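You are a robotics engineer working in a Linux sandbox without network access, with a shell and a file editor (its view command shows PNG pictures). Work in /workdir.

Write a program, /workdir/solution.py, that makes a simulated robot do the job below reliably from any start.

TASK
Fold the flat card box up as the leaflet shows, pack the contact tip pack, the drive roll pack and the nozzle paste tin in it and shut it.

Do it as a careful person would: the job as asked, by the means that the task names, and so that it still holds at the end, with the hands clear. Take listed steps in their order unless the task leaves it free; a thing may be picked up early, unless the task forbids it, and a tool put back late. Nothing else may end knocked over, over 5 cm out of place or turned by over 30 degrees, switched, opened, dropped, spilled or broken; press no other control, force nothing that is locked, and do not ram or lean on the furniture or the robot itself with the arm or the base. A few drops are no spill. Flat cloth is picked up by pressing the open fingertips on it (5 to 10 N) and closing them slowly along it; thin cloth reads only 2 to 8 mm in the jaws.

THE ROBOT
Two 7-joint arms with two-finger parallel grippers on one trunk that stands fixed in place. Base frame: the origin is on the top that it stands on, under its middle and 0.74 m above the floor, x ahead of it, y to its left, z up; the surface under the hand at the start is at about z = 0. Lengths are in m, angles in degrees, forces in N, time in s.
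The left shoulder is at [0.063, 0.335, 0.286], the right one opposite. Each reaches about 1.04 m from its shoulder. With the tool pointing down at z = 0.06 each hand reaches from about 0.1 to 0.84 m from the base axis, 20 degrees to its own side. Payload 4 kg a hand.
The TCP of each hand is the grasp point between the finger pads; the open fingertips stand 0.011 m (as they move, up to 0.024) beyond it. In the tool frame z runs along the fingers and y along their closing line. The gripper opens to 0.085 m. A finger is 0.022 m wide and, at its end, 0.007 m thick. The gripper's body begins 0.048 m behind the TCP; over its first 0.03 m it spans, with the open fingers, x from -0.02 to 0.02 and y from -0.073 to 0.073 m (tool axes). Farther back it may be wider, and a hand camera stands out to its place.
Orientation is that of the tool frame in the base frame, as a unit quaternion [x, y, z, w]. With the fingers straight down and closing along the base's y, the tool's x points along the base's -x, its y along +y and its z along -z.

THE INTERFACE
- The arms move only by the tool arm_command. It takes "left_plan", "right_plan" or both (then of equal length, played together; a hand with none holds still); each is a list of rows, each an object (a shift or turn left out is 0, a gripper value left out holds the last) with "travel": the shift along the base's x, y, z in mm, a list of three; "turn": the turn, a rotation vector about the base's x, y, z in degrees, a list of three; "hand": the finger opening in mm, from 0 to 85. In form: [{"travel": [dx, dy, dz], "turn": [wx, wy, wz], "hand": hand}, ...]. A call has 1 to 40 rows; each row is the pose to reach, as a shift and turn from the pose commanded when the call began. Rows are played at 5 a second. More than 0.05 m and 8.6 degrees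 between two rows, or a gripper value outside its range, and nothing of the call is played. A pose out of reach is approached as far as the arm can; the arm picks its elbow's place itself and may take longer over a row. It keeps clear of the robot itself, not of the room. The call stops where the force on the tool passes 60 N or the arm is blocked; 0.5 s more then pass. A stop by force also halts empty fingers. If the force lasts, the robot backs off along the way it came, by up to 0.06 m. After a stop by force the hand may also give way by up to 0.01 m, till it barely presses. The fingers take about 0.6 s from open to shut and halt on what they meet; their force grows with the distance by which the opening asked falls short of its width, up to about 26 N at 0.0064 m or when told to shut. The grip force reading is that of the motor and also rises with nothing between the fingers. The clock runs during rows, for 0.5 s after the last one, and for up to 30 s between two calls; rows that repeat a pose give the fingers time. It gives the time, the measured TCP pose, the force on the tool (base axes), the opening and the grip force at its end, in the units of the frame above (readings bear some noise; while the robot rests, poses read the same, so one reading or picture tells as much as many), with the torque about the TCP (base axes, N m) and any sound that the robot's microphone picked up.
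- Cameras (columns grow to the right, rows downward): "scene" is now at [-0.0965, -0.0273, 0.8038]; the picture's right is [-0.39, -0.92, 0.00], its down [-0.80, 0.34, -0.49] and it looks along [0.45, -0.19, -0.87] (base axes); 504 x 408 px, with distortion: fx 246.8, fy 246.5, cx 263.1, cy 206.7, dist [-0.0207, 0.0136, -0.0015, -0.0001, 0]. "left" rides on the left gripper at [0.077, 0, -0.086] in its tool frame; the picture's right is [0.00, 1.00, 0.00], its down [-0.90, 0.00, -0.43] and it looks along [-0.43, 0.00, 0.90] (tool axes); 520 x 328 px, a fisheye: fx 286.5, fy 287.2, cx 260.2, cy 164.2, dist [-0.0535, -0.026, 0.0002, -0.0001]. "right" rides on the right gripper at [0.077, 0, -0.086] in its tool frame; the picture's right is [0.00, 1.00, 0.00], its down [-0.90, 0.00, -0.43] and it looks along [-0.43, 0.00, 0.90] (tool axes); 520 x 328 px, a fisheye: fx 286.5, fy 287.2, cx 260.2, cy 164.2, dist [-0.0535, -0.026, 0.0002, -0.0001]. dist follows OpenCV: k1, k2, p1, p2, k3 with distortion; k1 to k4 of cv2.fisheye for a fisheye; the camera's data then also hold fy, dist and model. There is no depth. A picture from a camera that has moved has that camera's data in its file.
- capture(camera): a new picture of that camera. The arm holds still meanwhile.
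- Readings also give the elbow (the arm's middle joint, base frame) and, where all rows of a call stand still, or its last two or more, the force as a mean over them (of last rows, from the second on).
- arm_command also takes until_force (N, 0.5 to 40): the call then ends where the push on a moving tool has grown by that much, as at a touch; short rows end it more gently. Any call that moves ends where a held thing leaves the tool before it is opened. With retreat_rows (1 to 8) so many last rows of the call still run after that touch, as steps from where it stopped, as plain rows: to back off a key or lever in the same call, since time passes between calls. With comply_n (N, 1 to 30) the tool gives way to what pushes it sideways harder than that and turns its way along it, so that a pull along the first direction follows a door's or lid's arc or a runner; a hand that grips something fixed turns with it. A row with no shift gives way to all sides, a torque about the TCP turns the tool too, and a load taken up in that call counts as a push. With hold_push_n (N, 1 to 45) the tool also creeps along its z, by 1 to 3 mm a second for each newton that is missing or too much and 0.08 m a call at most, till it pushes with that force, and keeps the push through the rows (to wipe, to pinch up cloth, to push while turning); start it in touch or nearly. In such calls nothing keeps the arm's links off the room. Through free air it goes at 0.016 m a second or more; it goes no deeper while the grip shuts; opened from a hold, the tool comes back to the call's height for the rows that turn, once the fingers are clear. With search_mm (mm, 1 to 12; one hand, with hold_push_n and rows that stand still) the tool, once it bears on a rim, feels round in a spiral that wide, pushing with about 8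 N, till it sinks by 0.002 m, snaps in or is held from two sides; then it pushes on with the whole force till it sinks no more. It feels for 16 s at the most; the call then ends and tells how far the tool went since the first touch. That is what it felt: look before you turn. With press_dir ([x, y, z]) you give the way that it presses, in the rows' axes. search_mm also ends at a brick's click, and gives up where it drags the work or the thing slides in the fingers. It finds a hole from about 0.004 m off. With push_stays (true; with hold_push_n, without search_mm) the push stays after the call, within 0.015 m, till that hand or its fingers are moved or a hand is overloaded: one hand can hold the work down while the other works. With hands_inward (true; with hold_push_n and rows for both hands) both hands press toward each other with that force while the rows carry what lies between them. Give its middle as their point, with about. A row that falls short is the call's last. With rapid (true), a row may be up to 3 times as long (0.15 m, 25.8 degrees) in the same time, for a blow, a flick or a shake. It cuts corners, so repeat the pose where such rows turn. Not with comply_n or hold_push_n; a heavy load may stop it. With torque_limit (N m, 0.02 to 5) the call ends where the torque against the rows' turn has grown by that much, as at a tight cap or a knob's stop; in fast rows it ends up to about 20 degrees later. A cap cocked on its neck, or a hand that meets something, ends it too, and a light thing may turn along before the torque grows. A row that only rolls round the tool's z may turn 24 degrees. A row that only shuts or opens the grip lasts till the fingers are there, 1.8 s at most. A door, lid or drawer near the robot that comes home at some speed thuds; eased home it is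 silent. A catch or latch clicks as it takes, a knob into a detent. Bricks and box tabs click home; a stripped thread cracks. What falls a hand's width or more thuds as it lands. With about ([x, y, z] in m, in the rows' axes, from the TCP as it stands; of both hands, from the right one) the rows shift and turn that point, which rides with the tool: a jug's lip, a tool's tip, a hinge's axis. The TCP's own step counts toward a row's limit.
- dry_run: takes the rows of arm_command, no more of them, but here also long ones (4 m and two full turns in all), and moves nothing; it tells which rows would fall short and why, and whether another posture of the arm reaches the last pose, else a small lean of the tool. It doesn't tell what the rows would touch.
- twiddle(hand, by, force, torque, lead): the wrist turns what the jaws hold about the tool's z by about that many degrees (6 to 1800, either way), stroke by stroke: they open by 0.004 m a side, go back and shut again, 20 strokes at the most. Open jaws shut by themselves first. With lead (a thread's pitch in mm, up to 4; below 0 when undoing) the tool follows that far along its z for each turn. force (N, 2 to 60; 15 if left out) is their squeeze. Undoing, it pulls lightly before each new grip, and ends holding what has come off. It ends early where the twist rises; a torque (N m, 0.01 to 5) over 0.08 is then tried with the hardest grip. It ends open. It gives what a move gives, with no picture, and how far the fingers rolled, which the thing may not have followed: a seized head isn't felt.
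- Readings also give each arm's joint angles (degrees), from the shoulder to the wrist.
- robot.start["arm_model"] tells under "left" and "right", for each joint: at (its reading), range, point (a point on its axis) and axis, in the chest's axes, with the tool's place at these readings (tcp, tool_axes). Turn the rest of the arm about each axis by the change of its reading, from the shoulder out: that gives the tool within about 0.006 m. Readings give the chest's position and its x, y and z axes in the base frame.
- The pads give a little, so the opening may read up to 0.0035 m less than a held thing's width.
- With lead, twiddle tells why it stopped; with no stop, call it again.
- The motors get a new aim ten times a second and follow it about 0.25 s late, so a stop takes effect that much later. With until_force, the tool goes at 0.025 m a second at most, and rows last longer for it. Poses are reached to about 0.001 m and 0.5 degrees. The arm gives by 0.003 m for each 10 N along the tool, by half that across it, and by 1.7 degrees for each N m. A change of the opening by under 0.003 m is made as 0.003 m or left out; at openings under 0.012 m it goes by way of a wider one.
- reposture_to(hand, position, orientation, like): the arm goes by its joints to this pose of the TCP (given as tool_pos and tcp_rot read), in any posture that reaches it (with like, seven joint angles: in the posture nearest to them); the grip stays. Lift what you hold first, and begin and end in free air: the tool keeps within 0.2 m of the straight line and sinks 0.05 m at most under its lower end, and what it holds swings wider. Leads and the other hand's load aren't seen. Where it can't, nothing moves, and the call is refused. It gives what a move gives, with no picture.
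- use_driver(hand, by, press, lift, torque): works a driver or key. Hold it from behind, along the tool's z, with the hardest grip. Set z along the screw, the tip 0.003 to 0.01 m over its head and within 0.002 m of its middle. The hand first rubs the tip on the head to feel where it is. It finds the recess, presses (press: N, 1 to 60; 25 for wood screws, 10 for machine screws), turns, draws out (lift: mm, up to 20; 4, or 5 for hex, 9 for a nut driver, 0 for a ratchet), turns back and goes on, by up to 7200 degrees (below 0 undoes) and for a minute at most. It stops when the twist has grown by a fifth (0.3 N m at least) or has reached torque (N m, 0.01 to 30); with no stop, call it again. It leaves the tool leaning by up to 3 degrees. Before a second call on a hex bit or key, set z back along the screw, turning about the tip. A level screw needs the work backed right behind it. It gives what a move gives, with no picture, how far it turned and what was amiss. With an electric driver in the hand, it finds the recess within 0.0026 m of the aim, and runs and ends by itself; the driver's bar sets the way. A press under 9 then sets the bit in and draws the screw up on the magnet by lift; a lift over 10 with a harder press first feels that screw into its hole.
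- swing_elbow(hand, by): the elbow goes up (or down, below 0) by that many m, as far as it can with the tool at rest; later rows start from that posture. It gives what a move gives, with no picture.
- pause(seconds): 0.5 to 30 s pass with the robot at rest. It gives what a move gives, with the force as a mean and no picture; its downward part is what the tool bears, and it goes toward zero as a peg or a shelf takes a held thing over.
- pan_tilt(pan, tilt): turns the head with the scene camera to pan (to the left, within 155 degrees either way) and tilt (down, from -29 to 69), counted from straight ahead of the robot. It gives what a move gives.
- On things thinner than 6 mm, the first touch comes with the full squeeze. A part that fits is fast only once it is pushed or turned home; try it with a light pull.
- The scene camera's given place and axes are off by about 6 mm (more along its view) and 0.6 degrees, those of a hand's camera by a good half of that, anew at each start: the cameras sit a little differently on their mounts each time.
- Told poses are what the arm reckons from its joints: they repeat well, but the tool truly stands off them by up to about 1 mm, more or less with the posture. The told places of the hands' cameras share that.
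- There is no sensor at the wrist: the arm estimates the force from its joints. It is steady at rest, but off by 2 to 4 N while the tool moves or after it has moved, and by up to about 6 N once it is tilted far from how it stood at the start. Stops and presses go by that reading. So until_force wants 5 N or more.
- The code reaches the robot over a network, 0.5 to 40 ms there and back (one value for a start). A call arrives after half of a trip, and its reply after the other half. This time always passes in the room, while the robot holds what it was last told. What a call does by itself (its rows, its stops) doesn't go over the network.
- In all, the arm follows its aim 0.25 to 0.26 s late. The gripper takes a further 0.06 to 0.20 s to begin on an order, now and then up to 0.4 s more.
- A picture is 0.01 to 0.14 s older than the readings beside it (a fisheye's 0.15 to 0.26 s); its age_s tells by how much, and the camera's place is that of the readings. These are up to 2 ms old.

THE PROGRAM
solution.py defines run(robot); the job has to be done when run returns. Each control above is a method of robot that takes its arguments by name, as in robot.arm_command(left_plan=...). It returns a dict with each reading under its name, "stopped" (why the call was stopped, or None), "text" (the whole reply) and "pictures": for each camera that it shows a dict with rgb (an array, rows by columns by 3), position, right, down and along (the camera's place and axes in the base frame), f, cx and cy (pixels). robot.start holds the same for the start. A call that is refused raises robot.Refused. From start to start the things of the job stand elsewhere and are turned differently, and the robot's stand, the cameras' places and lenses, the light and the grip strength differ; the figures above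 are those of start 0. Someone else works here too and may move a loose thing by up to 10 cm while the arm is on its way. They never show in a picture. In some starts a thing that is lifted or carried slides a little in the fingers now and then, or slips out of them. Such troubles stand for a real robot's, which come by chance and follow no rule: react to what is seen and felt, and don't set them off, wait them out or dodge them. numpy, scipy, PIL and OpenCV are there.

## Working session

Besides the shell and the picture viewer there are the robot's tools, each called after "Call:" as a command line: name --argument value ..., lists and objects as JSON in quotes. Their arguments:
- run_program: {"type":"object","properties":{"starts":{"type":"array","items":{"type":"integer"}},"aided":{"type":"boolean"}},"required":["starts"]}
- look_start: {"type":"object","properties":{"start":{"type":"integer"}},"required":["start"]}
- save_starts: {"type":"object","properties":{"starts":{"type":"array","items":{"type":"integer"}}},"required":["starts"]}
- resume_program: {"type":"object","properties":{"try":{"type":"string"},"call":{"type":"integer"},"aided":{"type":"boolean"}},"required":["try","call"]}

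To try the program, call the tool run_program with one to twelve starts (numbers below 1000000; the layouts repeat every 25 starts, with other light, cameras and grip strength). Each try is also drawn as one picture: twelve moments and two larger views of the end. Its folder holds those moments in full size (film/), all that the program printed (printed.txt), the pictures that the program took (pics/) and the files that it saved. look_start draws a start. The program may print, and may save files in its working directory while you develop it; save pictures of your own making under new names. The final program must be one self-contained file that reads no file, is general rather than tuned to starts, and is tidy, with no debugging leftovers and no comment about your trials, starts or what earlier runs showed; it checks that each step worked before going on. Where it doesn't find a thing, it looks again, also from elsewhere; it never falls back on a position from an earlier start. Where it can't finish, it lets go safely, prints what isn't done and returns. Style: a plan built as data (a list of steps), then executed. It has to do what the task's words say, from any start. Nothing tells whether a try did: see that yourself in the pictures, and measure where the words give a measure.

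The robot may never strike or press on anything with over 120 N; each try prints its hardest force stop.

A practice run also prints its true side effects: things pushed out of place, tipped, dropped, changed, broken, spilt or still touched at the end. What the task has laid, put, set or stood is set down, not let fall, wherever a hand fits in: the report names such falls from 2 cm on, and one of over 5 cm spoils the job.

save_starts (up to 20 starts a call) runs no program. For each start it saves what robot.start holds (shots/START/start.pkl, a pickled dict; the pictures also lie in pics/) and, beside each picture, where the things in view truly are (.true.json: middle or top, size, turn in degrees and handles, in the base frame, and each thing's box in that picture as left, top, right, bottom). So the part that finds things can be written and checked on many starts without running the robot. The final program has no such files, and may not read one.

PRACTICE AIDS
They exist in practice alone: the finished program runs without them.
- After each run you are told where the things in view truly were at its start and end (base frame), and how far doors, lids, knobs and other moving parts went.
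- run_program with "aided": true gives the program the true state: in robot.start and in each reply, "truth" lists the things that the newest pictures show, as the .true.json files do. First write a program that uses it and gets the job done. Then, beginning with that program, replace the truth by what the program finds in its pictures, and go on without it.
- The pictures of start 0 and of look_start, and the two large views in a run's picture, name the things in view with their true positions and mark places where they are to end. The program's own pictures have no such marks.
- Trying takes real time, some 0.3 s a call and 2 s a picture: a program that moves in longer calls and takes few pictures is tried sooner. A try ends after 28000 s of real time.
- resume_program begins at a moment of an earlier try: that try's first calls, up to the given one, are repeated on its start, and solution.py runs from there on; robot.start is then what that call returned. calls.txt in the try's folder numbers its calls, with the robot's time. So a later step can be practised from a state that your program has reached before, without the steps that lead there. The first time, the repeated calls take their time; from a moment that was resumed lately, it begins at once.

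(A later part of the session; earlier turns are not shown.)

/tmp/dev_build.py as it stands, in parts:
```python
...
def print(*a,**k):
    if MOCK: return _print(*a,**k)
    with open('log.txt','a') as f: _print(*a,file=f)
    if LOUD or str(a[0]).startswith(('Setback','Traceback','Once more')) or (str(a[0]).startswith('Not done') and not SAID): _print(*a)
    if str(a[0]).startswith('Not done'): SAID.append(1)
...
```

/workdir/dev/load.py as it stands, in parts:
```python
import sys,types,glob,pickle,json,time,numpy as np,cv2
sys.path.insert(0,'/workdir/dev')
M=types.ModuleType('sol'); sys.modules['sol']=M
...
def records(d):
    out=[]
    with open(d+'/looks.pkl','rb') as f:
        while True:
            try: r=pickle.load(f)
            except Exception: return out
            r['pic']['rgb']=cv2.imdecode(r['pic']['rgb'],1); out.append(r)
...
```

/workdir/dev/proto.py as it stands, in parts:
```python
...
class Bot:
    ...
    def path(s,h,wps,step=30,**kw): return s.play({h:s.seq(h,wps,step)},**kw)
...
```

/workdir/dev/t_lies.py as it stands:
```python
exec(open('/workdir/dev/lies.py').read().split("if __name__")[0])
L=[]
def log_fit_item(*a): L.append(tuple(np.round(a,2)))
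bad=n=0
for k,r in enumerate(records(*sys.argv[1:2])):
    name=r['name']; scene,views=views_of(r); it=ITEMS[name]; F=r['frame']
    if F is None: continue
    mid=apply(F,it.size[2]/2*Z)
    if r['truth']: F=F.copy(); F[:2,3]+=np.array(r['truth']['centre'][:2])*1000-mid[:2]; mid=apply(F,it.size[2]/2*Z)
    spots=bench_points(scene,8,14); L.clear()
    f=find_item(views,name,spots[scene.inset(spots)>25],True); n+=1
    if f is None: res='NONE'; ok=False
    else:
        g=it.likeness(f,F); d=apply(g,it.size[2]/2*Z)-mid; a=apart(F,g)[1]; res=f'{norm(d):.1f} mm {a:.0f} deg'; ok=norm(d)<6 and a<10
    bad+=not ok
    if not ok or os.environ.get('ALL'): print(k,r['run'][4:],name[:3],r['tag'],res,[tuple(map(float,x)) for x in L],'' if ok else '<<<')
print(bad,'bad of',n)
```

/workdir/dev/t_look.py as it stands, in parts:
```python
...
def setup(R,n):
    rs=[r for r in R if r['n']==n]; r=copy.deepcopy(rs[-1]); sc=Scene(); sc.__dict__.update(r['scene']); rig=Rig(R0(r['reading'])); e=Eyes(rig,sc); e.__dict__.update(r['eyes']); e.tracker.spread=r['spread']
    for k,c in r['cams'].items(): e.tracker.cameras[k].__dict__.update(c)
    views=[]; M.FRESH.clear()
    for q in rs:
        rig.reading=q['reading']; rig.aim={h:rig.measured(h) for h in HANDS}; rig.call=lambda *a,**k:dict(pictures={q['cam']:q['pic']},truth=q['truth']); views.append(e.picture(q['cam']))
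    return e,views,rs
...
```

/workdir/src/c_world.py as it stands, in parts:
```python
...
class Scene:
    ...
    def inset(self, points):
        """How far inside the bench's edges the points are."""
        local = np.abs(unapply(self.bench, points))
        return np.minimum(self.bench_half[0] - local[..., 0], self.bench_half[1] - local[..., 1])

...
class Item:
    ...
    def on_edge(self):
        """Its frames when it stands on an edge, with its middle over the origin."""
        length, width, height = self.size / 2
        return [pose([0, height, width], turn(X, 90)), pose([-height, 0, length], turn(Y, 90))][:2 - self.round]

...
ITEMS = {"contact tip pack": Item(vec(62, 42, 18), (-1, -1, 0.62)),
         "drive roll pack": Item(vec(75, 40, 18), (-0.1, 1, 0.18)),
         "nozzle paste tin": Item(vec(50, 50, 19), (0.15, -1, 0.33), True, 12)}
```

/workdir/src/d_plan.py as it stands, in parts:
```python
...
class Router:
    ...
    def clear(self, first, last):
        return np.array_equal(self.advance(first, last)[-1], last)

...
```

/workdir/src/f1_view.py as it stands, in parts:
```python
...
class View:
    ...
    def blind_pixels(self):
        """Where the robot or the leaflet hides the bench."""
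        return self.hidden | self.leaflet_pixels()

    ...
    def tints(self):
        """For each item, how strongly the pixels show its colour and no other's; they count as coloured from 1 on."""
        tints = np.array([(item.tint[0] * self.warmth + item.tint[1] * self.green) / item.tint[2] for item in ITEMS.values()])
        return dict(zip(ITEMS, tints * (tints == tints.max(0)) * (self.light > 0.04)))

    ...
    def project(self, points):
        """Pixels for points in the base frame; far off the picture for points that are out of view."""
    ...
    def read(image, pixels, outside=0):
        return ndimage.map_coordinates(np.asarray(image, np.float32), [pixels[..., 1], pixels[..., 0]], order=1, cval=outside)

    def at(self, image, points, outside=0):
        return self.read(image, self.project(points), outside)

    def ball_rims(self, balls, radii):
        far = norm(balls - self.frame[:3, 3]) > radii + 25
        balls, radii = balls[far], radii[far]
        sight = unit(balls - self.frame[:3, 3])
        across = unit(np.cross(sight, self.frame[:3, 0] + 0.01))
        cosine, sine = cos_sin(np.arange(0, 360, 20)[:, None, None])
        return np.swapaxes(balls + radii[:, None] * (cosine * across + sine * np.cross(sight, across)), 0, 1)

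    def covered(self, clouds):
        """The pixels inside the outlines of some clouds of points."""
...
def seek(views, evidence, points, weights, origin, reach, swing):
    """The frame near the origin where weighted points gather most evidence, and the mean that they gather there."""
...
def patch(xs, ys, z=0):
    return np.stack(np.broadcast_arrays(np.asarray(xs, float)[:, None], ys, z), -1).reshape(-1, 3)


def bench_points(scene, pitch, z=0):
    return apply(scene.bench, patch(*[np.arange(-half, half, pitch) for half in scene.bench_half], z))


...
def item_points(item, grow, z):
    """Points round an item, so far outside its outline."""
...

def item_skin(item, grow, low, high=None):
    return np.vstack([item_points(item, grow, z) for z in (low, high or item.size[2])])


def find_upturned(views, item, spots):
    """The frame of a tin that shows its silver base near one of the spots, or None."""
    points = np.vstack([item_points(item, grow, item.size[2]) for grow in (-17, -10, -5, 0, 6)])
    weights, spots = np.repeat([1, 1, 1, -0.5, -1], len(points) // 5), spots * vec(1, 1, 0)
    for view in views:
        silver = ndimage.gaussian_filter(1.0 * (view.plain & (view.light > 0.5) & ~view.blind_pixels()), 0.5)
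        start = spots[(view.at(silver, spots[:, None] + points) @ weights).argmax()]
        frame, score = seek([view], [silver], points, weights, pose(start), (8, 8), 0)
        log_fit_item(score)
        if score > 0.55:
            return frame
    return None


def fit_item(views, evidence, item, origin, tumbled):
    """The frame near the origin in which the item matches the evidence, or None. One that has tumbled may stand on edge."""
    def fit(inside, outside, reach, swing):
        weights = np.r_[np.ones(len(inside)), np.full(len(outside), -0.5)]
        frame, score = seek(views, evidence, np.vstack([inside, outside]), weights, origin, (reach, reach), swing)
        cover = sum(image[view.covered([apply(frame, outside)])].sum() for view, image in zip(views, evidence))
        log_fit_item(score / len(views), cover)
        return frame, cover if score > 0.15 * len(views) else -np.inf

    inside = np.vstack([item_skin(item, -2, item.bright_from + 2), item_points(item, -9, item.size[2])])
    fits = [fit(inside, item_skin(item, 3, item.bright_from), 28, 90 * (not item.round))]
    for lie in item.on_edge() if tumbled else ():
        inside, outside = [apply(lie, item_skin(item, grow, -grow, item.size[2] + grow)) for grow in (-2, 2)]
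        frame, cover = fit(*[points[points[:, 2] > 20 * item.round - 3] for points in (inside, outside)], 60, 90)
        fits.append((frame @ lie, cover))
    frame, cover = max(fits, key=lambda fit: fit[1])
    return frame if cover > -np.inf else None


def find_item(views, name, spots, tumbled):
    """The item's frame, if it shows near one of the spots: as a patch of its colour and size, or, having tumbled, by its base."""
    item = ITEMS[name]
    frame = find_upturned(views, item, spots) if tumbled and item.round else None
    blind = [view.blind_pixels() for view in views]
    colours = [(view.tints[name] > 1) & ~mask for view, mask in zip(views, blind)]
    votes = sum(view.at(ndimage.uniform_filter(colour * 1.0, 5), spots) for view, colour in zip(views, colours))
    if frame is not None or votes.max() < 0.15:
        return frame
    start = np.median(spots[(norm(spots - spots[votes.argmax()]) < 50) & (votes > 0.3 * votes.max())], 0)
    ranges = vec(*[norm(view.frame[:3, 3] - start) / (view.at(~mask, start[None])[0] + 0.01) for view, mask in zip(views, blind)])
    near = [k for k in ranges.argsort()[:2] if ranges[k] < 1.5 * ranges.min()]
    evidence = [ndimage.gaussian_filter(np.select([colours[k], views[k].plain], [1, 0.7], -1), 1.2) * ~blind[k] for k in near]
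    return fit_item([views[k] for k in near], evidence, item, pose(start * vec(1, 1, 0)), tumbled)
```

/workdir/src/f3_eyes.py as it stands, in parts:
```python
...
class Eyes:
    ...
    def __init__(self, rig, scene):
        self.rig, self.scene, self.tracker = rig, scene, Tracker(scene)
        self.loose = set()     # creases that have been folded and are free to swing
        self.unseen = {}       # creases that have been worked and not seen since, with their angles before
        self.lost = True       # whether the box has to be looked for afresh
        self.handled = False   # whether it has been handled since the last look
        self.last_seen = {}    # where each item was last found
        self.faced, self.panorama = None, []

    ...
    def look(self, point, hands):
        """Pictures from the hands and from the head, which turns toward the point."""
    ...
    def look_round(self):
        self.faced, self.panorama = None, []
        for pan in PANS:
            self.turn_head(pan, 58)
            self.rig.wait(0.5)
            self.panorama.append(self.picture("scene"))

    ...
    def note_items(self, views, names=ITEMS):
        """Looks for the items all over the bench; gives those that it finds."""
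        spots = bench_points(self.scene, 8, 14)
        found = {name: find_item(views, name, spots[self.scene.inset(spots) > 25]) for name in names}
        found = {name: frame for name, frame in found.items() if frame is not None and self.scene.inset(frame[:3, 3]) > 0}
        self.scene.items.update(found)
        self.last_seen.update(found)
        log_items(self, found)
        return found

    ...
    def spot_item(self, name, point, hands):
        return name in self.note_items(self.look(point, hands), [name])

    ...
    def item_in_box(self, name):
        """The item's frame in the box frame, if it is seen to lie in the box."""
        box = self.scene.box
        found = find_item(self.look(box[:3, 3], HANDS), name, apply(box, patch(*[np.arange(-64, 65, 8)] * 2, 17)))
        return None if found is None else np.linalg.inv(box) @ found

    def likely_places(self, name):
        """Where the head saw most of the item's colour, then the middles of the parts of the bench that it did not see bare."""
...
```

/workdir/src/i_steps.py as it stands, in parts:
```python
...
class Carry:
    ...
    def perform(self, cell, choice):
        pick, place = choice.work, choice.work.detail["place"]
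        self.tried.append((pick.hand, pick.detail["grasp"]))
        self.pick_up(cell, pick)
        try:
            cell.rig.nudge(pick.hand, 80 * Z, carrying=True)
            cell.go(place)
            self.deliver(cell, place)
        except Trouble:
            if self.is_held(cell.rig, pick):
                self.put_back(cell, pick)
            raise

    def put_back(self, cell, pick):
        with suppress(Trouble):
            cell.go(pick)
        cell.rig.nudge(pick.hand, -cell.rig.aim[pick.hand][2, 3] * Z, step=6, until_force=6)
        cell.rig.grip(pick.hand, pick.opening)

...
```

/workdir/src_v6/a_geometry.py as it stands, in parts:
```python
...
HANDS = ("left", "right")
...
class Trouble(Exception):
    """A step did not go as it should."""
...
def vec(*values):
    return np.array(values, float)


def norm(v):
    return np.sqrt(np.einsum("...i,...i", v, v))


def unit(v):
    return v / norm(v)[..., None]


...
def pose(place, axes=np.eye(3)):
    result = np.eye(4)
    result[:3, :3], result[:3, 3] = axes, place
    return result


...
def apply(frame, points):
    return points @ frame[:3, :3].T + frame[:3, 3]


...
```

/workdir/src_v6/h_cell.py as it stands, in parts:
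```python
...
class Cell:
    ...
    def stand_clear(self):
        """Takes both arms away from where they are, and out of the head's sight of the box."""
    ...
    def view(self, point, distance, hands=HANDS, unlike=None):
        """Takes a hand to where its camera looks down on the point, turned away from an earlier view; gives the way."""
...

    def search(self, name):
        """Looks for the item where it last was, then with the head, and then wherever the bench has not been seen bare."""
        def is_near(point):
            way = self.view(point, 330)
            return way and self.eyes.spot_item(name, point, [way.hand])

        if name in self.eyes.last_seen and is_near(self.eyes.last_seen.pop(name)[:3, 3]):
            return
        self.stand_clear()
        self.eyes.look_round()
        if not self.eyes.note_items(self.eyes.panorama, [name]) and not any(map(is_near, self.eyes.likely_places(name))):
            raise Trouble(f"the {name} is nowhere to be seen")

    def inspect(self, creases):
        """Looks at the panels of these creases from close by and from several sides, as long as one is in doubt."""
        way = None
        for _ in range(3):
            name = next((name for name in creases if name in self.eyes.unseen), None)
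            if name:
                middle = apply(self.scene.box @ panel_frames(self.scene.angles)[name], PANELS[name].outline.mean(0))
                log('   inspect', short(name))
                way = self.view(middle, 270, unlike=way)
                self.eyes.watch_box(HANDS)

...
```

```bash
cd /workdir; export OMP_NUM_THREADS=1 OPENBLAS_NUM_THREADS=1; python3 - <<'E'
p='src/f1_view.py'; s=open(p).read()
a=s.index('def fit_item'); b=s.index('def find_item')
s=s[:a]+'''def fit_item(views, evidence, item, origin, tumbled):
    """The frame near the origin in which the item matches the evidence, or None. One that has tumbled may stand on edge."""
    def fit(inside, outside, lie, reach, swing):
        weights = np.r_[np.ones(len(inside)), np.full(len(outside), -0.5)]
        frame, score = seek(views, evidence, np.vstack([inside, outside]), weights, origin, (reach, reach), swing)
        cover = sum(image[view.covered([apply(frame, outside)])].sum() for view, image in zip(views, evidence))
        log_fit_item(score / len(views), cover)
        return [(score * cover, frame @ lie)] if score > 0.15 * len(views) else []

    low, top = item.bright_from, item.size[2]
    fits = fit(np.vstack([item_rims(item, -2, low + 2, top), item_points(item, -9, top)]), item_rims(item, 3, low, top),
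               np.eye(4), 28, 90 * (not item.round))
    for lie in item.on_edge() if tumbled else ():
        rims = [apply(lie, item_rims(item, grow, -grow, top + grow)) for grow in (-2, 2)]
        fits += fit(*[rim[rim[:, 2] > 1.6 * low - 3] for rim in rims], lie, 60, 90)
    return max(fits, key=lambda found: found[0])[1] if fits else None


'''+s[b:]
s=s.replace('''def item_skin(item, grow, low, high=None):
    return np.vstack([item_points(item, grow, z) for z in (low, high or item.size[2])])''','''def item_rims(item, grow, low, high):
    return np.vstack([item_points(item, grow, z) for z in (low, high)])''')
open(p,'w').write(s)
E
python3 dev/t_lies.py | sed 's/(0\.[0-9]*,), *//g'; cat dev/t_look.py | head -40; ls -la runs/09[5-7]*/looks.pkl | head -40
```

```text
3 start110 dri edge0H 21.7 mm 90 deg [(0.44, 242.59), (0.32, 242.21), (0.14, 117.63)] <<<
6 start134 noz edge0 2.9 mm 12 deg [(0.13, -122.07), (0.4, 120.96)] <<<
28 start212 noz edge0 4.3 mm 20 deg [(0.27, 242.27), (0.49, 810.55)] <<<
29 start212 noz edge0 15.8 mm 90 deg [(0.47, 50.49), (0.38, 41.03)] <<<
30 start212 noz edge0H 15.7 mm 90 deg [(0.49, 143.67), (0.4, 131.59)] <<<
34 start212 con edge0H NONE [(0.01, -77.26), (0.01, -76.43), (0.0, -99.58)] <<<
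36 start5003 noz edge0 1.4 mm 13 deg [(0.64, 1050.86), (0.63, 1156.45)] <<<
38 start5003 noz edge0H 15.6 mm 90 deg [(0.52, 183.88), (0.41, 151.92)] <<<
41 start5003 dri edge1 NONE [(0.05, -401.7), (0.14, -124.01), (0.1, -131.63)] <<<
42 start5003 dri edge1H 45.8 mm 94 deg [(0.49, 254.22), (0.33, 140.25), (0.36, 248.66)] <<<
10 bad of 43
# replay looks: dev/t_look.py DIR n [n..]   (n = look number; 5 head pictures = afresh)
import sys,copy
from load import *
class R0:
    def __init__(s,r): s.start=r
def setup(R,n):
    rs=[r for r in R if r['n']==n]; r=copy.deepcopy(rs[-1]); sc=Scene(); sc.__dict__.update(r['scene']); rig=Rig(R0(r['reading'])); e=Eyes(rig,sc); e.__dict__.update(r['eyes']); e.tracker.spread=r['spread']
    for k,c in r['cams'].items(): e.tracker.cameras[k].__dict__.update(c)
    views=[]; M.FRESH.clear()
    for q in rs:
        rig.reading=q['reading']; rig.aim={h:rig.measured(h) for h in HANDS}; rig.call=lambda *a,**k:dict(pictures={q['cam']:q['pic']},truth=q['truth']); views.append(e.picture(q['cam']))
    return e,views,rs
def replay(R,n):
    e,views,rs=setup(R,n); M.LOOK[0]=n; t=time.time()
    try:
        if len(rs)>=5: e.panorama=views[-5:]; e.place_box_afresh()
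        else: e.look=lambda *a:views; e.check_items=lambda v:0; e.watch_box(HANDS)
    except Trouble as x: print('   TROUBLE',n,x,'best',round(e.tracker.match,2))
    return e,views,time.time()-t
if __name__=='__main__':
    R=records(sys.argv[1])
    for n in sys.argv[2:]: print('  cpu %.1f'%replay(R,int(n))[2])
-rw-r--r-- 1 agent agent 56546661 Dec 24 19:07 runs/097_start1000/looks.pkl
-rw-r--r-- 1 agent agent 57813301 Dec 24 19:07 runs/097_start10234/looks.pkl
-rw-r--r-- 1 agent agent 53957806 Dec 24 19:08 runs/097_start2026/looks.pkl
-rw-r--r-- 1 agent agent 47472105 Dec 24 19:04 runs/097_start212/looks.pkl
-rw-r--r-- 1 agent agent 52154186 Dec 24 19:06 runs/097_start213/looks.pkl
-rw-r--r-- 1 agent agent 46496313 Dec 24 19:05 runs/097_start214/looks.pkl
-rw-r--r-- 1 agent agent 44337867 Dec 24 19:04 runs/097_start215/looks.pkl
-rw-r--r-- 1 agent agent 51290025 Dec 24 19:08 runs/097_start216/looks.pkl
-rw-r--r-- 1 agent agent 53789803 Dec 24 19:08 runs/097_start217/looks.pkl
-rw-r--r-- 1 agent agent 59113539 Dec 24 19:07 runs/097_start218/looks.pkl
-rw-r--r-- 1 agent agent 41733565 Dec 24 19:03 runs/097_start219/looks.pkl
-rw-r--r-- 1 agent agent 46086523 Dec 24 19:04 runs/097_start7156/looks.pkl
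```

```bash
cd /workdir; export OMP_NUM_THREADS=1 OPENBLAS_NUM_THREADS=1; cat dev/load.py | head -20; cat > dev/t_tumble.py <<'E'
# ordinary looks: does the tumbled finder agree with the plain one?
import sys; sys.path.insert(0,'/workdir/dev')
from t_look import *
L=[]
M.log_fit_item=lambda *a: L.append(tuple(round(float(x),2) for x in a))
tiles=[]; n_all=n_bad=0; top=0
def crop(view,p,half=70,size=150):
    c=view.project(p[None])[0]; r=half*view.lens['f']/norm(view.frame[:3,3]-p); s=size/2/r
    return cv2.warpAffine(view.rgb.astype(np.uint8),np.array([[s,0,size/2-s*c[0]],[0,s,size/2-s*c[1]]]),(size,size),flags=cv2.INTER_CUBIC)
for d in sys.argv[2:]:
    R=records(d); ns=sorted({r['n'] for r in R})
    for n in ns[2::3]+ns[-14:-2]:
        e,views,rs=setup(R,n); sc=e.scene
        if sc.bench is None or sc.leaflet is None: continue
        spots=bench_points(sc,8,14); spots=spots[sc.inset(spots)>25]
        for name,it in ITEMS.items():
            a=find_item(views,name,spots,False); L.clear(); b=find_item(views,name,spots,True); n_all+=1
            if (a is None)!=(b is None) or (a is not None and norm(a-b).max()>1e-6):
                p=apply(b,it.size[2]/2*Z); v=min(views,key=lambda v:norm(v.frame[:3,3]-p)/(v.at(v.shown,p[None])[0]+.01))
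                k=sc.items.get(name); n_bad+=1
                print(n_bad,d[-6:],n,name[:3],'plain',None if a is None else 'ok','up',round(b[2,2]),'known off',None if k is None else round(norm(k[:2,3]-p[:2])),'range',round(norm(v.frame[:3,3]-p)),L[-3:],flush=True)
                t=crop(v,p); cv2.putText(t,str(n_bad),(2,12),0,.42,(255,255,0)); tiles.append(t)
print(n_bad,'of',n_all)
if tiles:
    tiles=tiles[:50]; tiles+=[np.zeros_like(tiles[0])]*(-len(tiles)%10); cv2.imwrite(f'/workdir/pics/{sys.argv[1]}.png',np.vstack([np.hstack(tiles[i:i+10]) for i in range(0,len(tiles),10)])[...,::-1])
E
(timeout 560 python3 dev/t_tumble.py ta 097_start212 097_start213 097_start214 > /tmp/ta.txt 2>&1 &) ; timeout 560 python3 dev/t_tumble.py tb 097_start215 097_start216 097_start7156 > /tmp/tb.txt 2>&1; sleep 5; tail -n 40 /tmp/ta.txt /tmp/tb.txt | cut -c1-170
```

```text
import sys,types,glob,pickle,json,time,numpy as np,cv2
sys.path.insert(0,'/workdir/dev')
M=types.ModuleType('sol'); sys.modules['sol']=M
for f in sorted(glob.glob('/workdir/src/*.py'))+['/workdir/dev/debug.py']: exec(compile(open(f).read(),f,'exec'),M.__dict__)
M.MOCK='/tmp/x'
globals().update({k:v for k,v in M.__dict__.items() if not k.startswith('__')})
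def records(d):
    out=[]
    with open(d+'/looks.pkl','rb') as f:
        while True:
            try: r=pickle.load(f)
            except Exception: return out
            r['pic']['rgb']=cv2.imdecode(r['pic']['rgb'],1); out.append(r)
class FakeRobot:
    def __init__(s,reading): s.start=reading
def bodies(reading):
    rig=Rig(FakeRobot(reading)); return np.vstack([rig.body(h) for h in HANDS]+[TRUNK_BALLS[:,:3]]),np.r_[BALL_RADII,BALL_RADII,TRUNK_BALLS[:,3]]+3
def draw(im,view,pts,col,r=1):
    k=im.shape[0]/view.light.shape[0]
    for u,v in view.project(pts):
==> /tmp/ta.txt <==
Traceback (most recent call last):
  File "/workdir/dev/t_tumble.py", line 11, in <module>
    R=records(d); ns=sorted({r['n'] for r in R})
  File "/workdir/dev/load.py", line 9, in records
    with open(d+'/looks.pkl','rb') as f:
         ~~~~^^^^^^^^^^^^^^^^^^^^^
FileNotFoundError: [Errno 2] No such file or directory: '097_start212/looks.pkl'

==> /tmp/tb.txt <==
Traceback (most recent call last):
  File "/workdir/dev/t_tumble.py", line 11, in <module>
    R=records(d); ns=sorted({r['n'] for r in R})
  File "/workdir/dev/load.py", line 9, in records
    with open(d+'/looks.pkl','rb') as f:
         ~~~~^^^^^^^^^^^^^^^^^^^^^
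FileNotFoundError: [Errno 2] No such file or directory: '097_start215/looks.pkl'
```

```bash
cd /workdir; export OMP_NUM_THREADS=1 OPENBLAS_NUM_THREADS=1; sed -i "s#R=records(d);#R=records('/workdir/runs/'+d);#" dev/t_tumble.py; echo "def log_fit_item(*a): pass" >> dev/debug.py
timeout 560 python3 dev/t_tumble.py ta 097_start212 097_start213 097_start214 > /tmp/ta.txt 2>&1 & timeout 560 python3 dev/t_tumble.py tb 097_start215 097_start216 097_start7156 > /tmp/tb.txt 2>&1; wait; tail -n 40 /tmp/ta.txt /tmp/tb.txt | cut -c1-170
```

```text
==> /tmp/ta.txt <==
10 art212 47 noz plain ok up 0 known off 12 range 1211 [(0.31,), (0.33, 27.56), (0.33, 30.73)]
11 art212 59 noz plain ok up 1 known off None range 183 [(0.6,)]
12 art212 47 noz plain ok up 0 known off 12 range 1211 [(0.31,), (0.33, 27.56), (0.33, 30.73)]
13 art212 48 dri plain ok up 0 known off 1194 range 805 [(0.32, 150.63), (0.27, 252.0), (0.29, 188.94)]
14 art212 49 con plain ok up 0 known off 908 range 610 [(0.3, 420.71), (0.32, 424.74), (0.33, 493.32)]
15 art212 49 dri plain ok up 0 known off 1185 range 797 [(0.28, 99.32), (0.27, 274.95), (0.29, 180.78)]
16 art212 58 noz plain ok up 1 known off None range 183 [(0.6,)]
17 art213 25 con plain ok up 0 known off 10 range 613 [(0.26, 195.02), (0.24, 190.71), (0.29, 300.81)]
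18 art213 28 con plain ok up 0 known off 10 range 612 [(0.3, 254.88), (0.26, 208.45), (0.29, 335.88)]
19 art213 49 dri plain ok up 0 known off 17 range 920 [(0.2, 89.25), (0.2, 99.6), (0.16, 104.83)]
20 art213 52 dri plain ok up 0 known off 17 range 920 [(0.22, 80.41), (0.21, 125.07), (0.16, 101.13)]
21 art213 55 dri plain ok up 0 known off 139 range 705 [(0.46, 103.45), (0.27, 183.82), (0.29, 152.68)]
22 art213 55 noz plain ok up 0 known off 887 range 375 [(0.44,), (0.34, 262.93), (0.51, 271.35)]
23 art213 61 con plain ok up 0 known off None range 185 [(0.38, 1036.92), (0.39, 1321.82), (0.37, 1431.55)]
24 art213 61 dri plain None up 0 known off None range 1033 [(0.1, -1.74), (0.19, 37.49), (0.14, -3.19)]
25 art213 64 con plain ok up 0 known off None range 1084 [(0.25, -11.18), (0.19, 83.1), (0.19, 92.07)]
26 art213 70 con plain None up 0 known off None range 259 [(0.1, -424.52), (0.12, -221.73), (0.15, -152.2)]
27 art213 70 dri plain ok up 0 known off None range 259 [(0.33, -786.81), (0.14, -1613.45), (0.16, -77.36)]
28 art213 70 noz plain ok up 0 known off None range 256 [(0.47,), (0.42, 529.08), (0.38, 667.76)]
29 art213 61 con plain ok up 0 known off None range 185 [(0.38, 1036.92), (0.39, 1321.82), (0.37, 1431.55)]
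30 art213 61 dri plain None up 0 known off None range 1033 [(0.1, -1.74), (0.19, 37.49), (0.14, -3.19)]
31 art213 64 con plain ok up 0 known off None range 1084 [(0.25, -11.18), (0.19, 83.1), (0.19, 92.07)]
32 art213 69 noz plain ok up 1 known off None range 235 [(0.61,)]
33 art214 10 con plain ok up 0 known off 24 range 411 [(0.25, 14.35), (0.29, 189.34), (0.29, 201.82)]
34 art214 16 con plain ok up 0 known off 5 range 224 [(0.37, 399.3), (0.3, 1032.37), (0.29, 979.98)]
35 art214 19 con plain ok up 0 known off 19 range 391 [(0.42, -48.29), (0.31, 350.46), (0.37, 501.48)]
36 art214 22 con plain ok up 0 known off 19 range 410 [(0.39, 14.62), (0.3, 324.38), (0.33, 467.64)]
37 art214 31 con plain ok up 0 known off 18 range 365 [(0.4, -167.87), (0.37, 475.32), (0.41, 1085.4)]
38 art214 31 dri plain ok up 0 known off 45 range 309 [(0.25, -87.58), (0.25, 76.23), (0.22, 233.4)]
39 art214 34 dri plain ok up 0 known off 1039 range 712 [(0.44, 138.14), (0.41, 524.9), (0.39, 579.44)]
40 art214 43 dri plain ok up 0 known off 1035 range 708 [(0.45, 141.65), (0.42, 531.88), (0.39, 574.49)]
41 art214 46 noz plain ok up 0 known off 1039 range 596 [(0.42,), (0.52, 199.97), (0.4, 324.4)]
42 art214 49 noz plain None up 0 known off 29 range 1129 [(0.26,), (0.13, 8.83), (0.15, 7.61)]
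43 art214 52 con plain ok up 0 known off None range 195 [(0.31, 300.89), (0.35, 343.85), (0.28, 652.87)]
44 art214 49 noz plain None up 0 known off 29 range 1129 [(0.26,), (0.13, 8.83), (0.15, 7.61)]
45 art214 52 con plain ok up 0 known off None range 195 [(0.31, 300.89), (0.35, 343.85), (0.28, 652.87)]
46 art214 53 con plain ok up 0 known off None range 183 [(0.38, 1618.77), (0.38, 870.75), (0.64, 1278.68)]
47 art214 53 noz plain ok up 0 known off 15 range 1136 [(0.45,), (0.26, 29.85), (0.3, 30.15)]
48 art214 54 noz plain ok up 0 known off 15 range 1136 [(0.45,), (0.26, 29.46), (0.3, 29.6)]
48 of 291

==> /tmp/tb.txt <==
15 art215 49 noz plain ok up 0 known off 47 range 377 [(0.46,), (0.36, 653.36), (0.32, 733.97)]
16 art215 52 noz plain ok up 0 known off 39 range 349 [(0.46,), (0.41, 160.47), (0.32, 318.07)]
17 art215 48 dri plain ok up 0 known off 90 range 597 [(0.24, -55.48), (0.26, 206.0), (0.19, 193.0)]
18 art215 48 noz plain ok up 0 known off 47 range 483 [(0.45,), (0.42, 147.35), (0.32, 340.89)]
19 art215 49 noz plain ok up 0 known off 47 range 377 [(0.46,), (0.36, 653.36), (0.32, 733.97)]
20 art215 51 noz plain ok up 0 known off 45 range 484 [(0.44,), (0.41, 159.63), (0.33, 326.21)]
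21 art215 52 noz plain ok up 0 known off 39 range 349 [(0.46,), (0.41, 160.47), (0.32, 318.07)]
22 art216 7 con plain None up 0 known off 106 range 384 [(0.13, -68.79), (0.27, 360.37), (0.21, 332.42)]
23 art216 13 noz plain None up 0 known off 1179 range 1181 [(0.53,), (0.01, -15.88), (0.16, 76.95)]
24 art216 19 con plain ok up 0 known off 23 range 427 [(0.21, 86.03), (0.16, 320.99), (0.2, 272.46)]
25 art216 25 con plain ok up 0 known off 16 range 842 [(0.38, 75.01), (0.28, 85.32), (0.29, 107.91)]
26 art216 34 dri plain ok up 0 known off 987 range 706 [(0.43, 102.4), (0.4, 255.12), (0.4, 406.99)]
27 art216 55 con plain ok up 0 known off 9 range 855 [(0.35, 49.64), (0.25, 81.77), (0.25, 99.8)]
28 art216 56 con plain ok up 0 known off 10 range 855 [(0.35, 54.46), (0.25, 80.1), (0.25, 97.69)]
29 rt7156 7 con plain ok up 0 known off 19 range 215 [(0.29, 14.07), (0.26, 488.38), (0.24, 448.94)]
30 rt7156 13 dri plain ok up 0 known off 1037 range 902 [(0.49, 165.14), (0.37, 279.37), (0.29, 132.17)]
31 rt7156 23 con plain ok up 0 known off 43 range 415 [(0.24, -250.29), (0.18, -80.67), (0.25, -45.21)]
32 rt7156 23 noz plain ok up 0 known off 33 range 497 [(0.41,), (0.33, 42.63), (0.31, 96.64)]
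33 rt7156 29 con plain ok up 0 known off 12 range 252 [(0.19, 97.58), (0.16, 55.21), (0.22, 220.29)]
34 rt7156 35 con plain ok up 0 known off 6 range 227 [(0.48, 650.02), (0.38, 905.27), (0.23, 61.52)]
35 rt7156 35 dri plain None up 0 known off 23 range 529 [(0.11, -42.37), (0.13, 98.28), (0.16, -24.76)]
36 rt7156 38 dri plain None up 0 known off 1093 range 468 [(0.14, -149.22), (0.16, 12.01), (0.16, 68.92)]
37 rt7156 41 dri plain ok up 0 known off 1088 range 484 [(0.29, -33.85), (0.21, 167.48), (0.24, 211.7)]
38 rt7156 41 noz plain ok up 0 known off 8 range 1203 [(0.27,), (0.16, 12.88), (0.17, 18.62)]
39 rt7156 47 dri plain ok up 0 known off 1115 range 696 [(0.49, 149.32), (0.45, 527.16), (0.41, 609.19)]
40 rt7156 50 con plain ok up 0 known off 6 range 632 [(0.27, -73.33), (0.04, -150.9), (0.17, -19.04)]
41 rt7156 50 noz plain ok up 0 known off 20 range 739 [(0.37,), (0.48, 67.55), (0.32, 124.0)]
42 rt7156 53 noz plain ok up 0 known off 24 range 1194 [(0.43,), (0.21, 22.56), (0.25, 20.67)]
43 rt7156 56 noz plain ok up 0 known off 74 range 823 [(0.41,), (0.27, 15.29), (0.22, 51.74)]
44 rt7156 59 noz plain ok up 0 known off 23 range 737 [(0.45,), (0.49, 74.78), (0.33, 131.71)]
45 rt7156 51 con plain ok up 0 known off 9 range 629 [(0.28, -80.23), (0.08, -131.84), (0.19, -10.64)]
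46 rt7156 51 noz plain ok up 0 known off 14 range 745 [(0.38,), (0.49, 72.55), (0.32, 124.53)]
47 rt7156 52 con plain ok up 0 known off 6 range 644 [(0.26, -82.94), (0.07, -159.96), (0.19, -4.61)]
48 rt7156 52 noz plain ok up 0 known off 18 range 742 [(0.22,), (0.48, 70.15), (0.32, 127.98)]
49 rt7156 53 noz plain ok up 0 known off 24 range 1194 [(0.43,), (0.21, 22.56), (0.25, 20.67)]
50 rt7156 56 noz plain ok up 0 known off 74 range 823 [(0.41,), (0.27, 15.29), (0.22, 51.74)]
51 rt7156 57 noz plain ok up 0 known off 80 range 830 [(0.46,), (0.27, 14.61), (0.23, 51.77)]
52 rt7156 58 noz plain ok up 0 known off 16 range 1200 [(0.46,), (0.22, 23.92), (0.26, 22.76)]
53 rt7156 59 noz plain ok up 0 known off 23 range 737 [(0.45,), (0.49, 74.78), (0.33, 131.71)]
53 of 291
```

View /workdir/pics/ta.png

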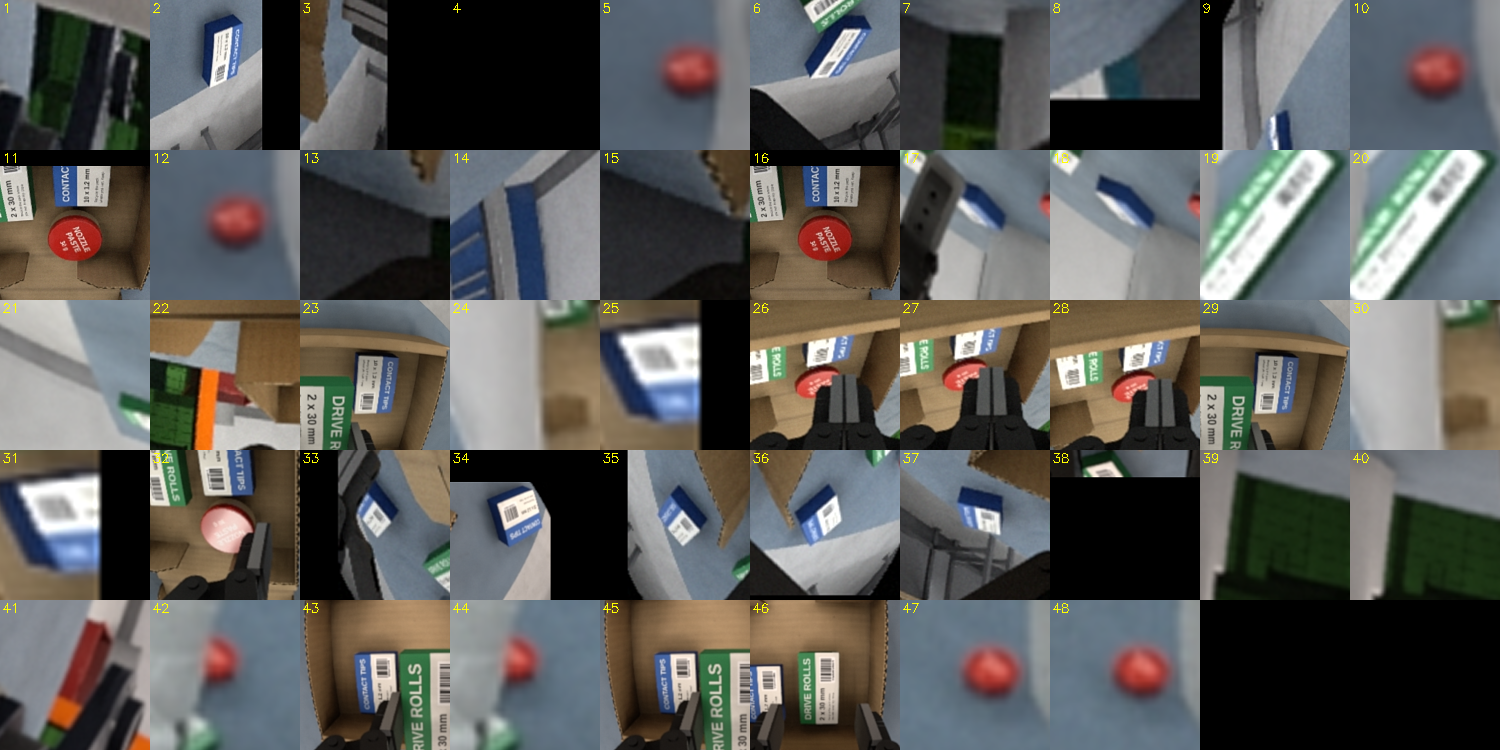

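View /workdir/pics/tb.png

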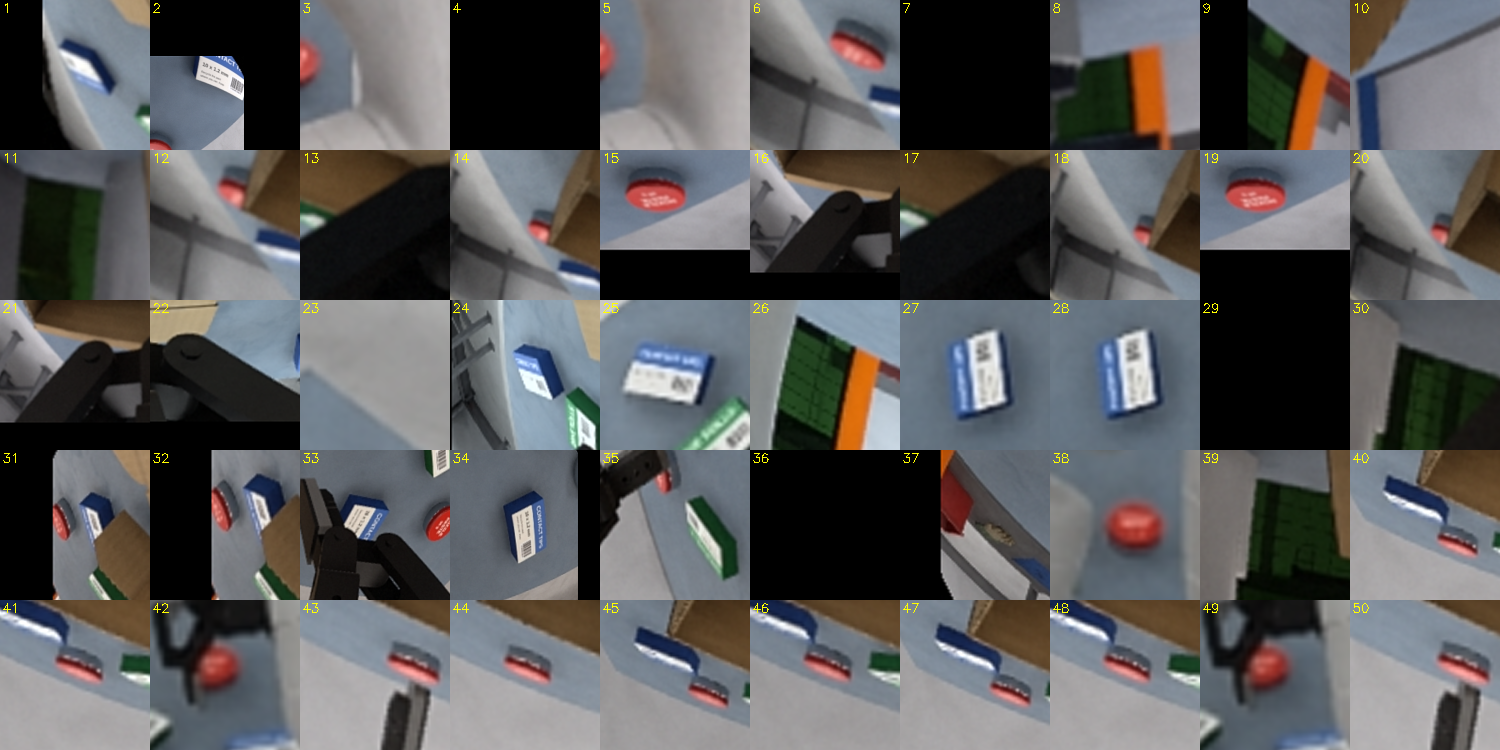

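```bash
cd /workdir; export OMP_NUM_THREADS=1 OPENBLAS_NUM_THREADS=1; python3 - <<'E'
p='src/f1_view.py'; s=open(p).read()
a=s.index('def fit_item')
s=s[:a]+'''def fit_item(views, evidence, item, origin, lies):
    """The frame near the origin in which the item matches the evidence, lying flat or in one of the other lies, or None."""
    def fit(inside, outside, lie, reach, swing):
        weights = np.r_[np.ones(len(inside)), np.full(len(outside), -0.5)]
        frame, score = seek(views, evidence, np.vstack([inside, outside]), weights, origin, (reach, reach), swing)
        log_fit_item(score / len(views))
        return frame @ lie, score / len(views)

    low, top = item.bright_from, item.size[2]
    found, best = fit(np.vstack([item_rims(item, -2, low + 2, top), item_points(item, -9, top)]), item_rims(item, 3, low, top),
                      np.eye(4), 28, 90 * (not item.round))
    for lie in lies:
        rims = [apply(lie, item_rims(item, grow, -grow, top + grow)) for grow in (-2, 2)]
        frame, score = fit(*[rim[rim[:, 2] > 1.6 * low - 3] for rim in rims], lie, 60, 90)
        if score > max(best, 0.35):
            found, best = frame, score
    return found if best > 0.15 else None


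def find_item(views, name, spots, tumbled):
    """The item's frame, if a patch of its colour and size shows near one of the spots.

    One that has tumbled may also show its base, or stand on edge, which only a close view can tell."""
    item = ITEMS[name]
    frame = find_upturned(views, item, spots) if tumbled and item.round else None
    blind = [view.blind_pixels() for view in views]
    colours = [(view.tints[name] > 1) & ~mask for view, mask in zip(views, blind)]
    votes = sum(view.at(ndimage.uniform_filter(colour * 1.0, 5), spots) * view.looks_down_on(spots)
                for view, colour in zip(views, colours))
    if frame is not None or votes.max() < 0.15:
        return frame
    start = np.median(spots[(norm(spots - spots[votes.argmax()]) < 50) & (votes > 0.3 * votes.max())], 0)
    ranges = vec(*[norm(view.frame[:3, 3] - start) / (view.at(~mask, start[None])[0] + 0.01) for view, mask in zip(views, blind)])
    near = [k for k in ranges.argsort()[:2] if ranges[k] < 1.5 * ranges.min()]
    evidence = [ndimage.gaussian_filter(np.select([colours[k], views[k].plain], [1, 0.7], -1), 1.2) * ~blind[k] for k in near]
    lies = item.on_edge() if tumbled and ranges.min() < 450 else []
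    return fit_item([views[k] for k in near], evidence, item, pose(start * vec(1, 1, 0)), lies)
'''
s=s.replace('''    def ball_rims(self''','''    def looks_down_on(self, points):
        """Whether the camera is high enough over the points not to take what is behind the bench for them."""
        return unit(self.frame[:3, 3] - points)[:, 2] > 0.4

    def ball_rims(self''')
s=s.replace("start = spots[(view.at(silver, spots[:, None] + points) @ weights).argmax()]","start = spots[(view.at(silver, spots[:, None] + points) @ weights * view.looks_down_on(spots)).argmax()]")
open(p,'w').write(s)
p='dev/t_tumble.py'; s=open(p).read()
s=s.replace("for n in ns[2::3]+ns[-14:-2]:","for n in [n for n in ns if [r['cam']!='scene' for r in R if r['n']==n]==[True,False]]:")
s=s.replace("            a=find_item","            c=views[0].frame; k=sc.items.get(name)\n            if k is not None and (norm(k[:3,3]-c[:3,3])>420 or unit(k[:3,3]-c[:3,3])@c[:3,2]<.85): continue\n            if k is None and len(sc.items)+1<3 and name!=list(ITEMS)[2-len(sc.items)]: continue\n            a=find_item")
open(p,'w').write(s)
E
python3 dev/t_lies.py | sed 's/,), (/ /g'
timeout 560 python3 dev/t_tumble.py ta 097_start{212,213,214,1000,10234,2026} > /tmp/ta.txt 2>&1 & timeout 560 python3 dev/t_tumble.py tb 097_start{215,216,7156,217,218,219} > /tmp/tb.txt 2>&1; wait; tail -n 30 /tmp/ta.txt /tmp/tb.txt | cut -c1-170
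```

```text
3 start110 dri edge0H 21.7 mm 90 deg [(0.44,)] <<<
6 start134 noz edge0 2.9 mm 12 deg [(0.41 0.47 0.13 0.4,)] <<<
7 start134 noz edge0H 15.6 mm 90 deg [(0.2 0.24 0.48 0.47 0.31 0.26,)] <<<
21 start134 con edge1H NONE [(0.03,)] <<<
28 start212 noz edge0 4.3 mm 20 deg [(0.27 0.44 0.27 0.49,)] <<<
29 start212 noz edge0 15.8 mm 90 deg [(0.26 0.42 0.47,)] <<<
30 start212 noz edge0H 15.7 mm 90 deg [(0.24 0.46 0.45 0.22 0.07 0.49,)] <<<
34 start212 con edge0H NONE [(0.01,)] <<<
36 start5003 noz edge0 16.4 mm 90 deg [(0.44 0.44 0.64 0.63,)] <<<
38 start5003 noz edge0H 15.6 mm 90 deg [(0.14 0.45 0.46 0.2 0.13 0.52,)] <<<
41 start5003 dri edge1 NONE [(0.05 0.14 0.1,)] <<<
42 start5003 dri edge1H 45.8 mm 94 deg [(0.49,)] <<<
12 bad of 43
==> /tmp/ta.txt <==
1 art213 69 noz plain ok up 1 known off None range 235 [(0.61,)]
1 of 84

==> /tmp/tb.txt <==
1 art219 45 noz plain ok up 1 known off 2 range 250 [(0.57,)]
1 of 55
```

```bash
cd /workdir; export OMP_NUM_THREADS=1 OPENBLAS_NUM_THREADS=1; grep -n "packed\|last_seen" src/*.py | cut -c1-150; python3 - <<'E'
p='src/f3_eyes.py'; s=open(p).read()
s=s.replace('''        self.last_seen = {}    # where each item was last found
''','''        self.last_seen = {}    # where each item was last found or dropped
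        self.strays = set()    # items that have gone astray and may have tumbled
''')
s=s.replace("find_item(views, name, spots[self.scene.inset(spots) > 25]) for","find_item(views, name, spots[self.scene.inset(spots) > 25], name in self.strays) for")
s=s.replace("        self.last_seen.update(found)\n","        self.last_seen.update({name: frame[:3, 3] for name, frame in found.items()})\n")
s=s.replace('''        found = find_item(self.look(box[:3, 3], HANDS), name, apply(box, patch(*[np.arange(-64, 65, 8)] * 2, 17)))
''','''        spots = apply(box, patch(*[np.arange(-64, 65, 8)] * 2, 17))
        found = find_item(self.look(box[:3, 3], HANDS), name, spots, name in self.strays)
''')
open(p,'w').write(s)
p='src/h_cell.py'; s=open(p).read()
a=s.index('    def search(self'); b=s.index('    def inspect(self')
s=s[:a]+'''    def places_to_search(self, name):
        """Where the item last was, then where the head sees it, and then wherever the bench has not been seen bare."""
        if name in self.eyes.last_seen:
            yield self.eyes.last_seen.pop(name)
        self.stand_clear()
        self.eyes.look_round()
        if self.eyes.note_items(self.eyes.panorama, [name]):
            yield self.scene.items.pop(name)[:3, 3]
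        yield from self.eyes.likely_places(name)

    def search(self, name):
        """Looks for the item till a hand sees it from right above."""
        self.eyes.strays.add(name)
        for point in self.places_to_search(name):
            for _ in range(3):
                way = self.view(point * vec(1, 1, 0), 330)
                if not way or not self.eyes.spot_item(name, point, [way.hand]):
                    break
                if norm(self.scene.items[name][:3, 3] - point) < 80:
                    return
                point = self.scene.items.pop(name)[:3, 3]
        raise Trouble(f"the {name} is nowhere to be seen")

'''+s[b:]
open(p,'w').write(s)
p='src/i_steps.py'; s=open(p).read()
s=s.replace('''                self.put_back(cell, pick)
            raise
''','''                self.put_back(cell, pick)
            cell.eyes.last_seen[self.name] = cell.rig.aim[pick.hand][:3, 3] * vec(1, 1, 0)
            raise
''')
open(p,'w').write(s)
E
sed -n '/^def viewing_ways/,/^def /p' src/*.py; sed -n '/^def best_single/,/^def /p' src/d_plan.py; cat dev/allmock.sh; grep -n "item\|slip" dev/mock.py | cut -c1-190
```

```text
src/f3_eyes.py:18:        self.last_seen = {}    # where each item was last found
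src/f3_eyes.py:147:        self.last_seen.update(found)
src/h_cell.py:10:        self.packed = {}     # the items in the box, in the box frame
src/h_cell.py:104:            if name not in self.scene.items and name not in self.packed:
src/h_cell.py:108:                self.packed[name] = np.linalg.inv(self.scene.box) @ self.scene.items.pop(name)
src/h_cell.py:116:        if name in self.eyes.last_seen and is_near(self.eyes.last_seen.pop(name)[:3, 3]):
src/i_steps.py:259:        cell.packed[self.name] = place.detail["item"]
src/i_steps.py:264:        for _ in range(3 if self.name in cell.packed else 0):
src/i_steps.py:268:                cell.packed[self.name] = found
src/i_steps.py:271:        cell.packed.pop(self.name, None)
src/i_steps.py:276:    """Lays an item flat in a free place, if it leaves too little room for other work or lies too awkwardly to be packed."""
src/i_steps.py:300:        return self.moved or self.name in cell.packed
def viewing_ways(point, nearest):
    """Ways to aim a hand's camera at a point from well above."""
    ways = []
    for (lean, bearing), spin, distance in product(
            [(0, 0), *product((20, 40, 60), range(0, 360, 45))], range(0, 360, 30), (nearest, nearest + 120)):
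        axes = upright(turn(Z, spin) @ X, turn(Z, bearing) @ X, lean)
        sight = axes @ LENS_AXIS
        place = point - distance * sight - axes @ LENS_PLACE
        if place[2] > 130:
            ways.append(Way(pose(place, axes)[None], 85, 1 + sight[2] + (distance - nearest) / 900))
    return ways


def lifting_ways(name, length, slides, keys, opening=0):
def best_single(ways, frame, scene, hands=HANDS):
    rated = [way for hand in hands for way in rate(hand, ways, frame, scene)[:1]]
    return max(rated, key=lambda way: way.merit, default=None)


@dataclass
class Choice:
    work: Way = None
    hold: Way = None
    merit: float = -9

    def shun(self):
        """Makes these ways dearer, so that another try tends to go differently."""
        for way in filter(None, (self.work, self.hold)):
            way.detail["failures"] = way.detail.get("failures", 0) + 1


def best_pair(works, holds, frame, scene):
#!/bin/bash
# dev/allmock.sh "STARTS" [faults]
S=${1:-$(seq 0 24)}; shift; echo $S | tr ' ' '\n' | xargs -P2 -I{} /workdir/dev/mk1.sh {} "$@"
7:globals().update({k:v for k,v in G.items() if not k.startswith('__') and k not in('print','run')})
17:    elif t['name'] in ITEMS: W.items[t['name']]=fr
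22:    while n not in W.items:
24:        if W.distance(p[None]+9*Z)[0]>60 and W.inset(p)>60: W.items[n]=flat_pose(*p[:2],rng.uniform(0,180))
46:    for n,p in PANELS.items(): prism(W.box@F[n],p.outline,0,3,(205,176,133))
47:    for n,f in W.items.items():
48:        it=ITEMS[n]; prism(f,item_points(it,0,0) if it.round else sq*it.size/2,it.bright_from,it.size[2],COL[n])
56:TNAME={v:k for k,v in G.get('TN',{}).items()}
58:    T=[dict(name=n,centre=f[:3,3]/1000,yaw=yaw_of(f),tilt=0) for n,f in [('flat card box',W.box),*W.items.items()]]
68:        s.start=pickle.load(open(f'/workdir/shots/{n}/start.pkl','rb')); s.st={k:v for k,v in s.start.items()}; s.n=0; s.t=0; s.pt=s.start['head pan, tilt']; s.moves=0
79:        if h in HELD: W.items[HELD[h][0]]=T@HELD[h][1]
81:        n=HELD.pop(h)[0]; f=W.items[n]; W.items[n]=pose([*f[:2,3],3*(W.box_distance(f[None,:3,3]*vec(1,1,0)+4*Z)[0]<2)],turn(Z,yaw_of(f))); s.st[h+'_finger_force']=0
84:            for n,f in W.items.items():
102:        if hand in HELD and rng.random()<float(FAULTS.get('slip',0)): print('FAULT slip',HELD[hand][0]); s.drop(hand); s.st[hand+'_gripper_width']=0
104:            inside={n:np.linalg.inv(W.box)@f for n,f in W.items.items() if np.abs(unapply(W.box,f[:3,3])).max()<80}; V=replace(W,items={n:f for n,f in W.items.items() if n not in inside}
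105:            W.box=shove(W.box,lambda b:V.distance(apply(b,card_points(W.angles)),card=True).min()>5 and W.inset(apply(b,FOOTING)).min()>20); W.items.update({n:W.box@f for n,f in inside.i
106:        for n,f in W.items.items():
107:            if rng.random()<float(FAULTS.get('item',0)) and W.box_distance(f[None,:3,3])[0]>10 and f[2,3]<1:
108:                V=replace(W,items={k:x for k,x in W.items.items() if k!=n}); W.items[n]=shove(f,lambda g:min(V.distance(g[None,:3,3]+9*Z)[0],V.box_distance(g[None,:3,3])[0],V.inset(g[:3,
135:        W.angles.update({k:v+rng.uniform(-1,2) for k,v in s.result.items()}); W.box=W.box@flat_pose(*rng.normal(0,1.5,2),rng.normal(0,.5))
141:        for n,f in W.items.items():
142:            if np.abs(unapply(W.box,f[:3,3])).max()<80: W.items[n]=b@np.linalg.inv(W.box)@f
147:    print('mock ok',m.n,'calls',round(m.t),'s; cpu',round(time.time()-t),'inside',sum(np.abs(unapply(W.box,f[:3,3])).max()<70 for f in W.items.values()))
```

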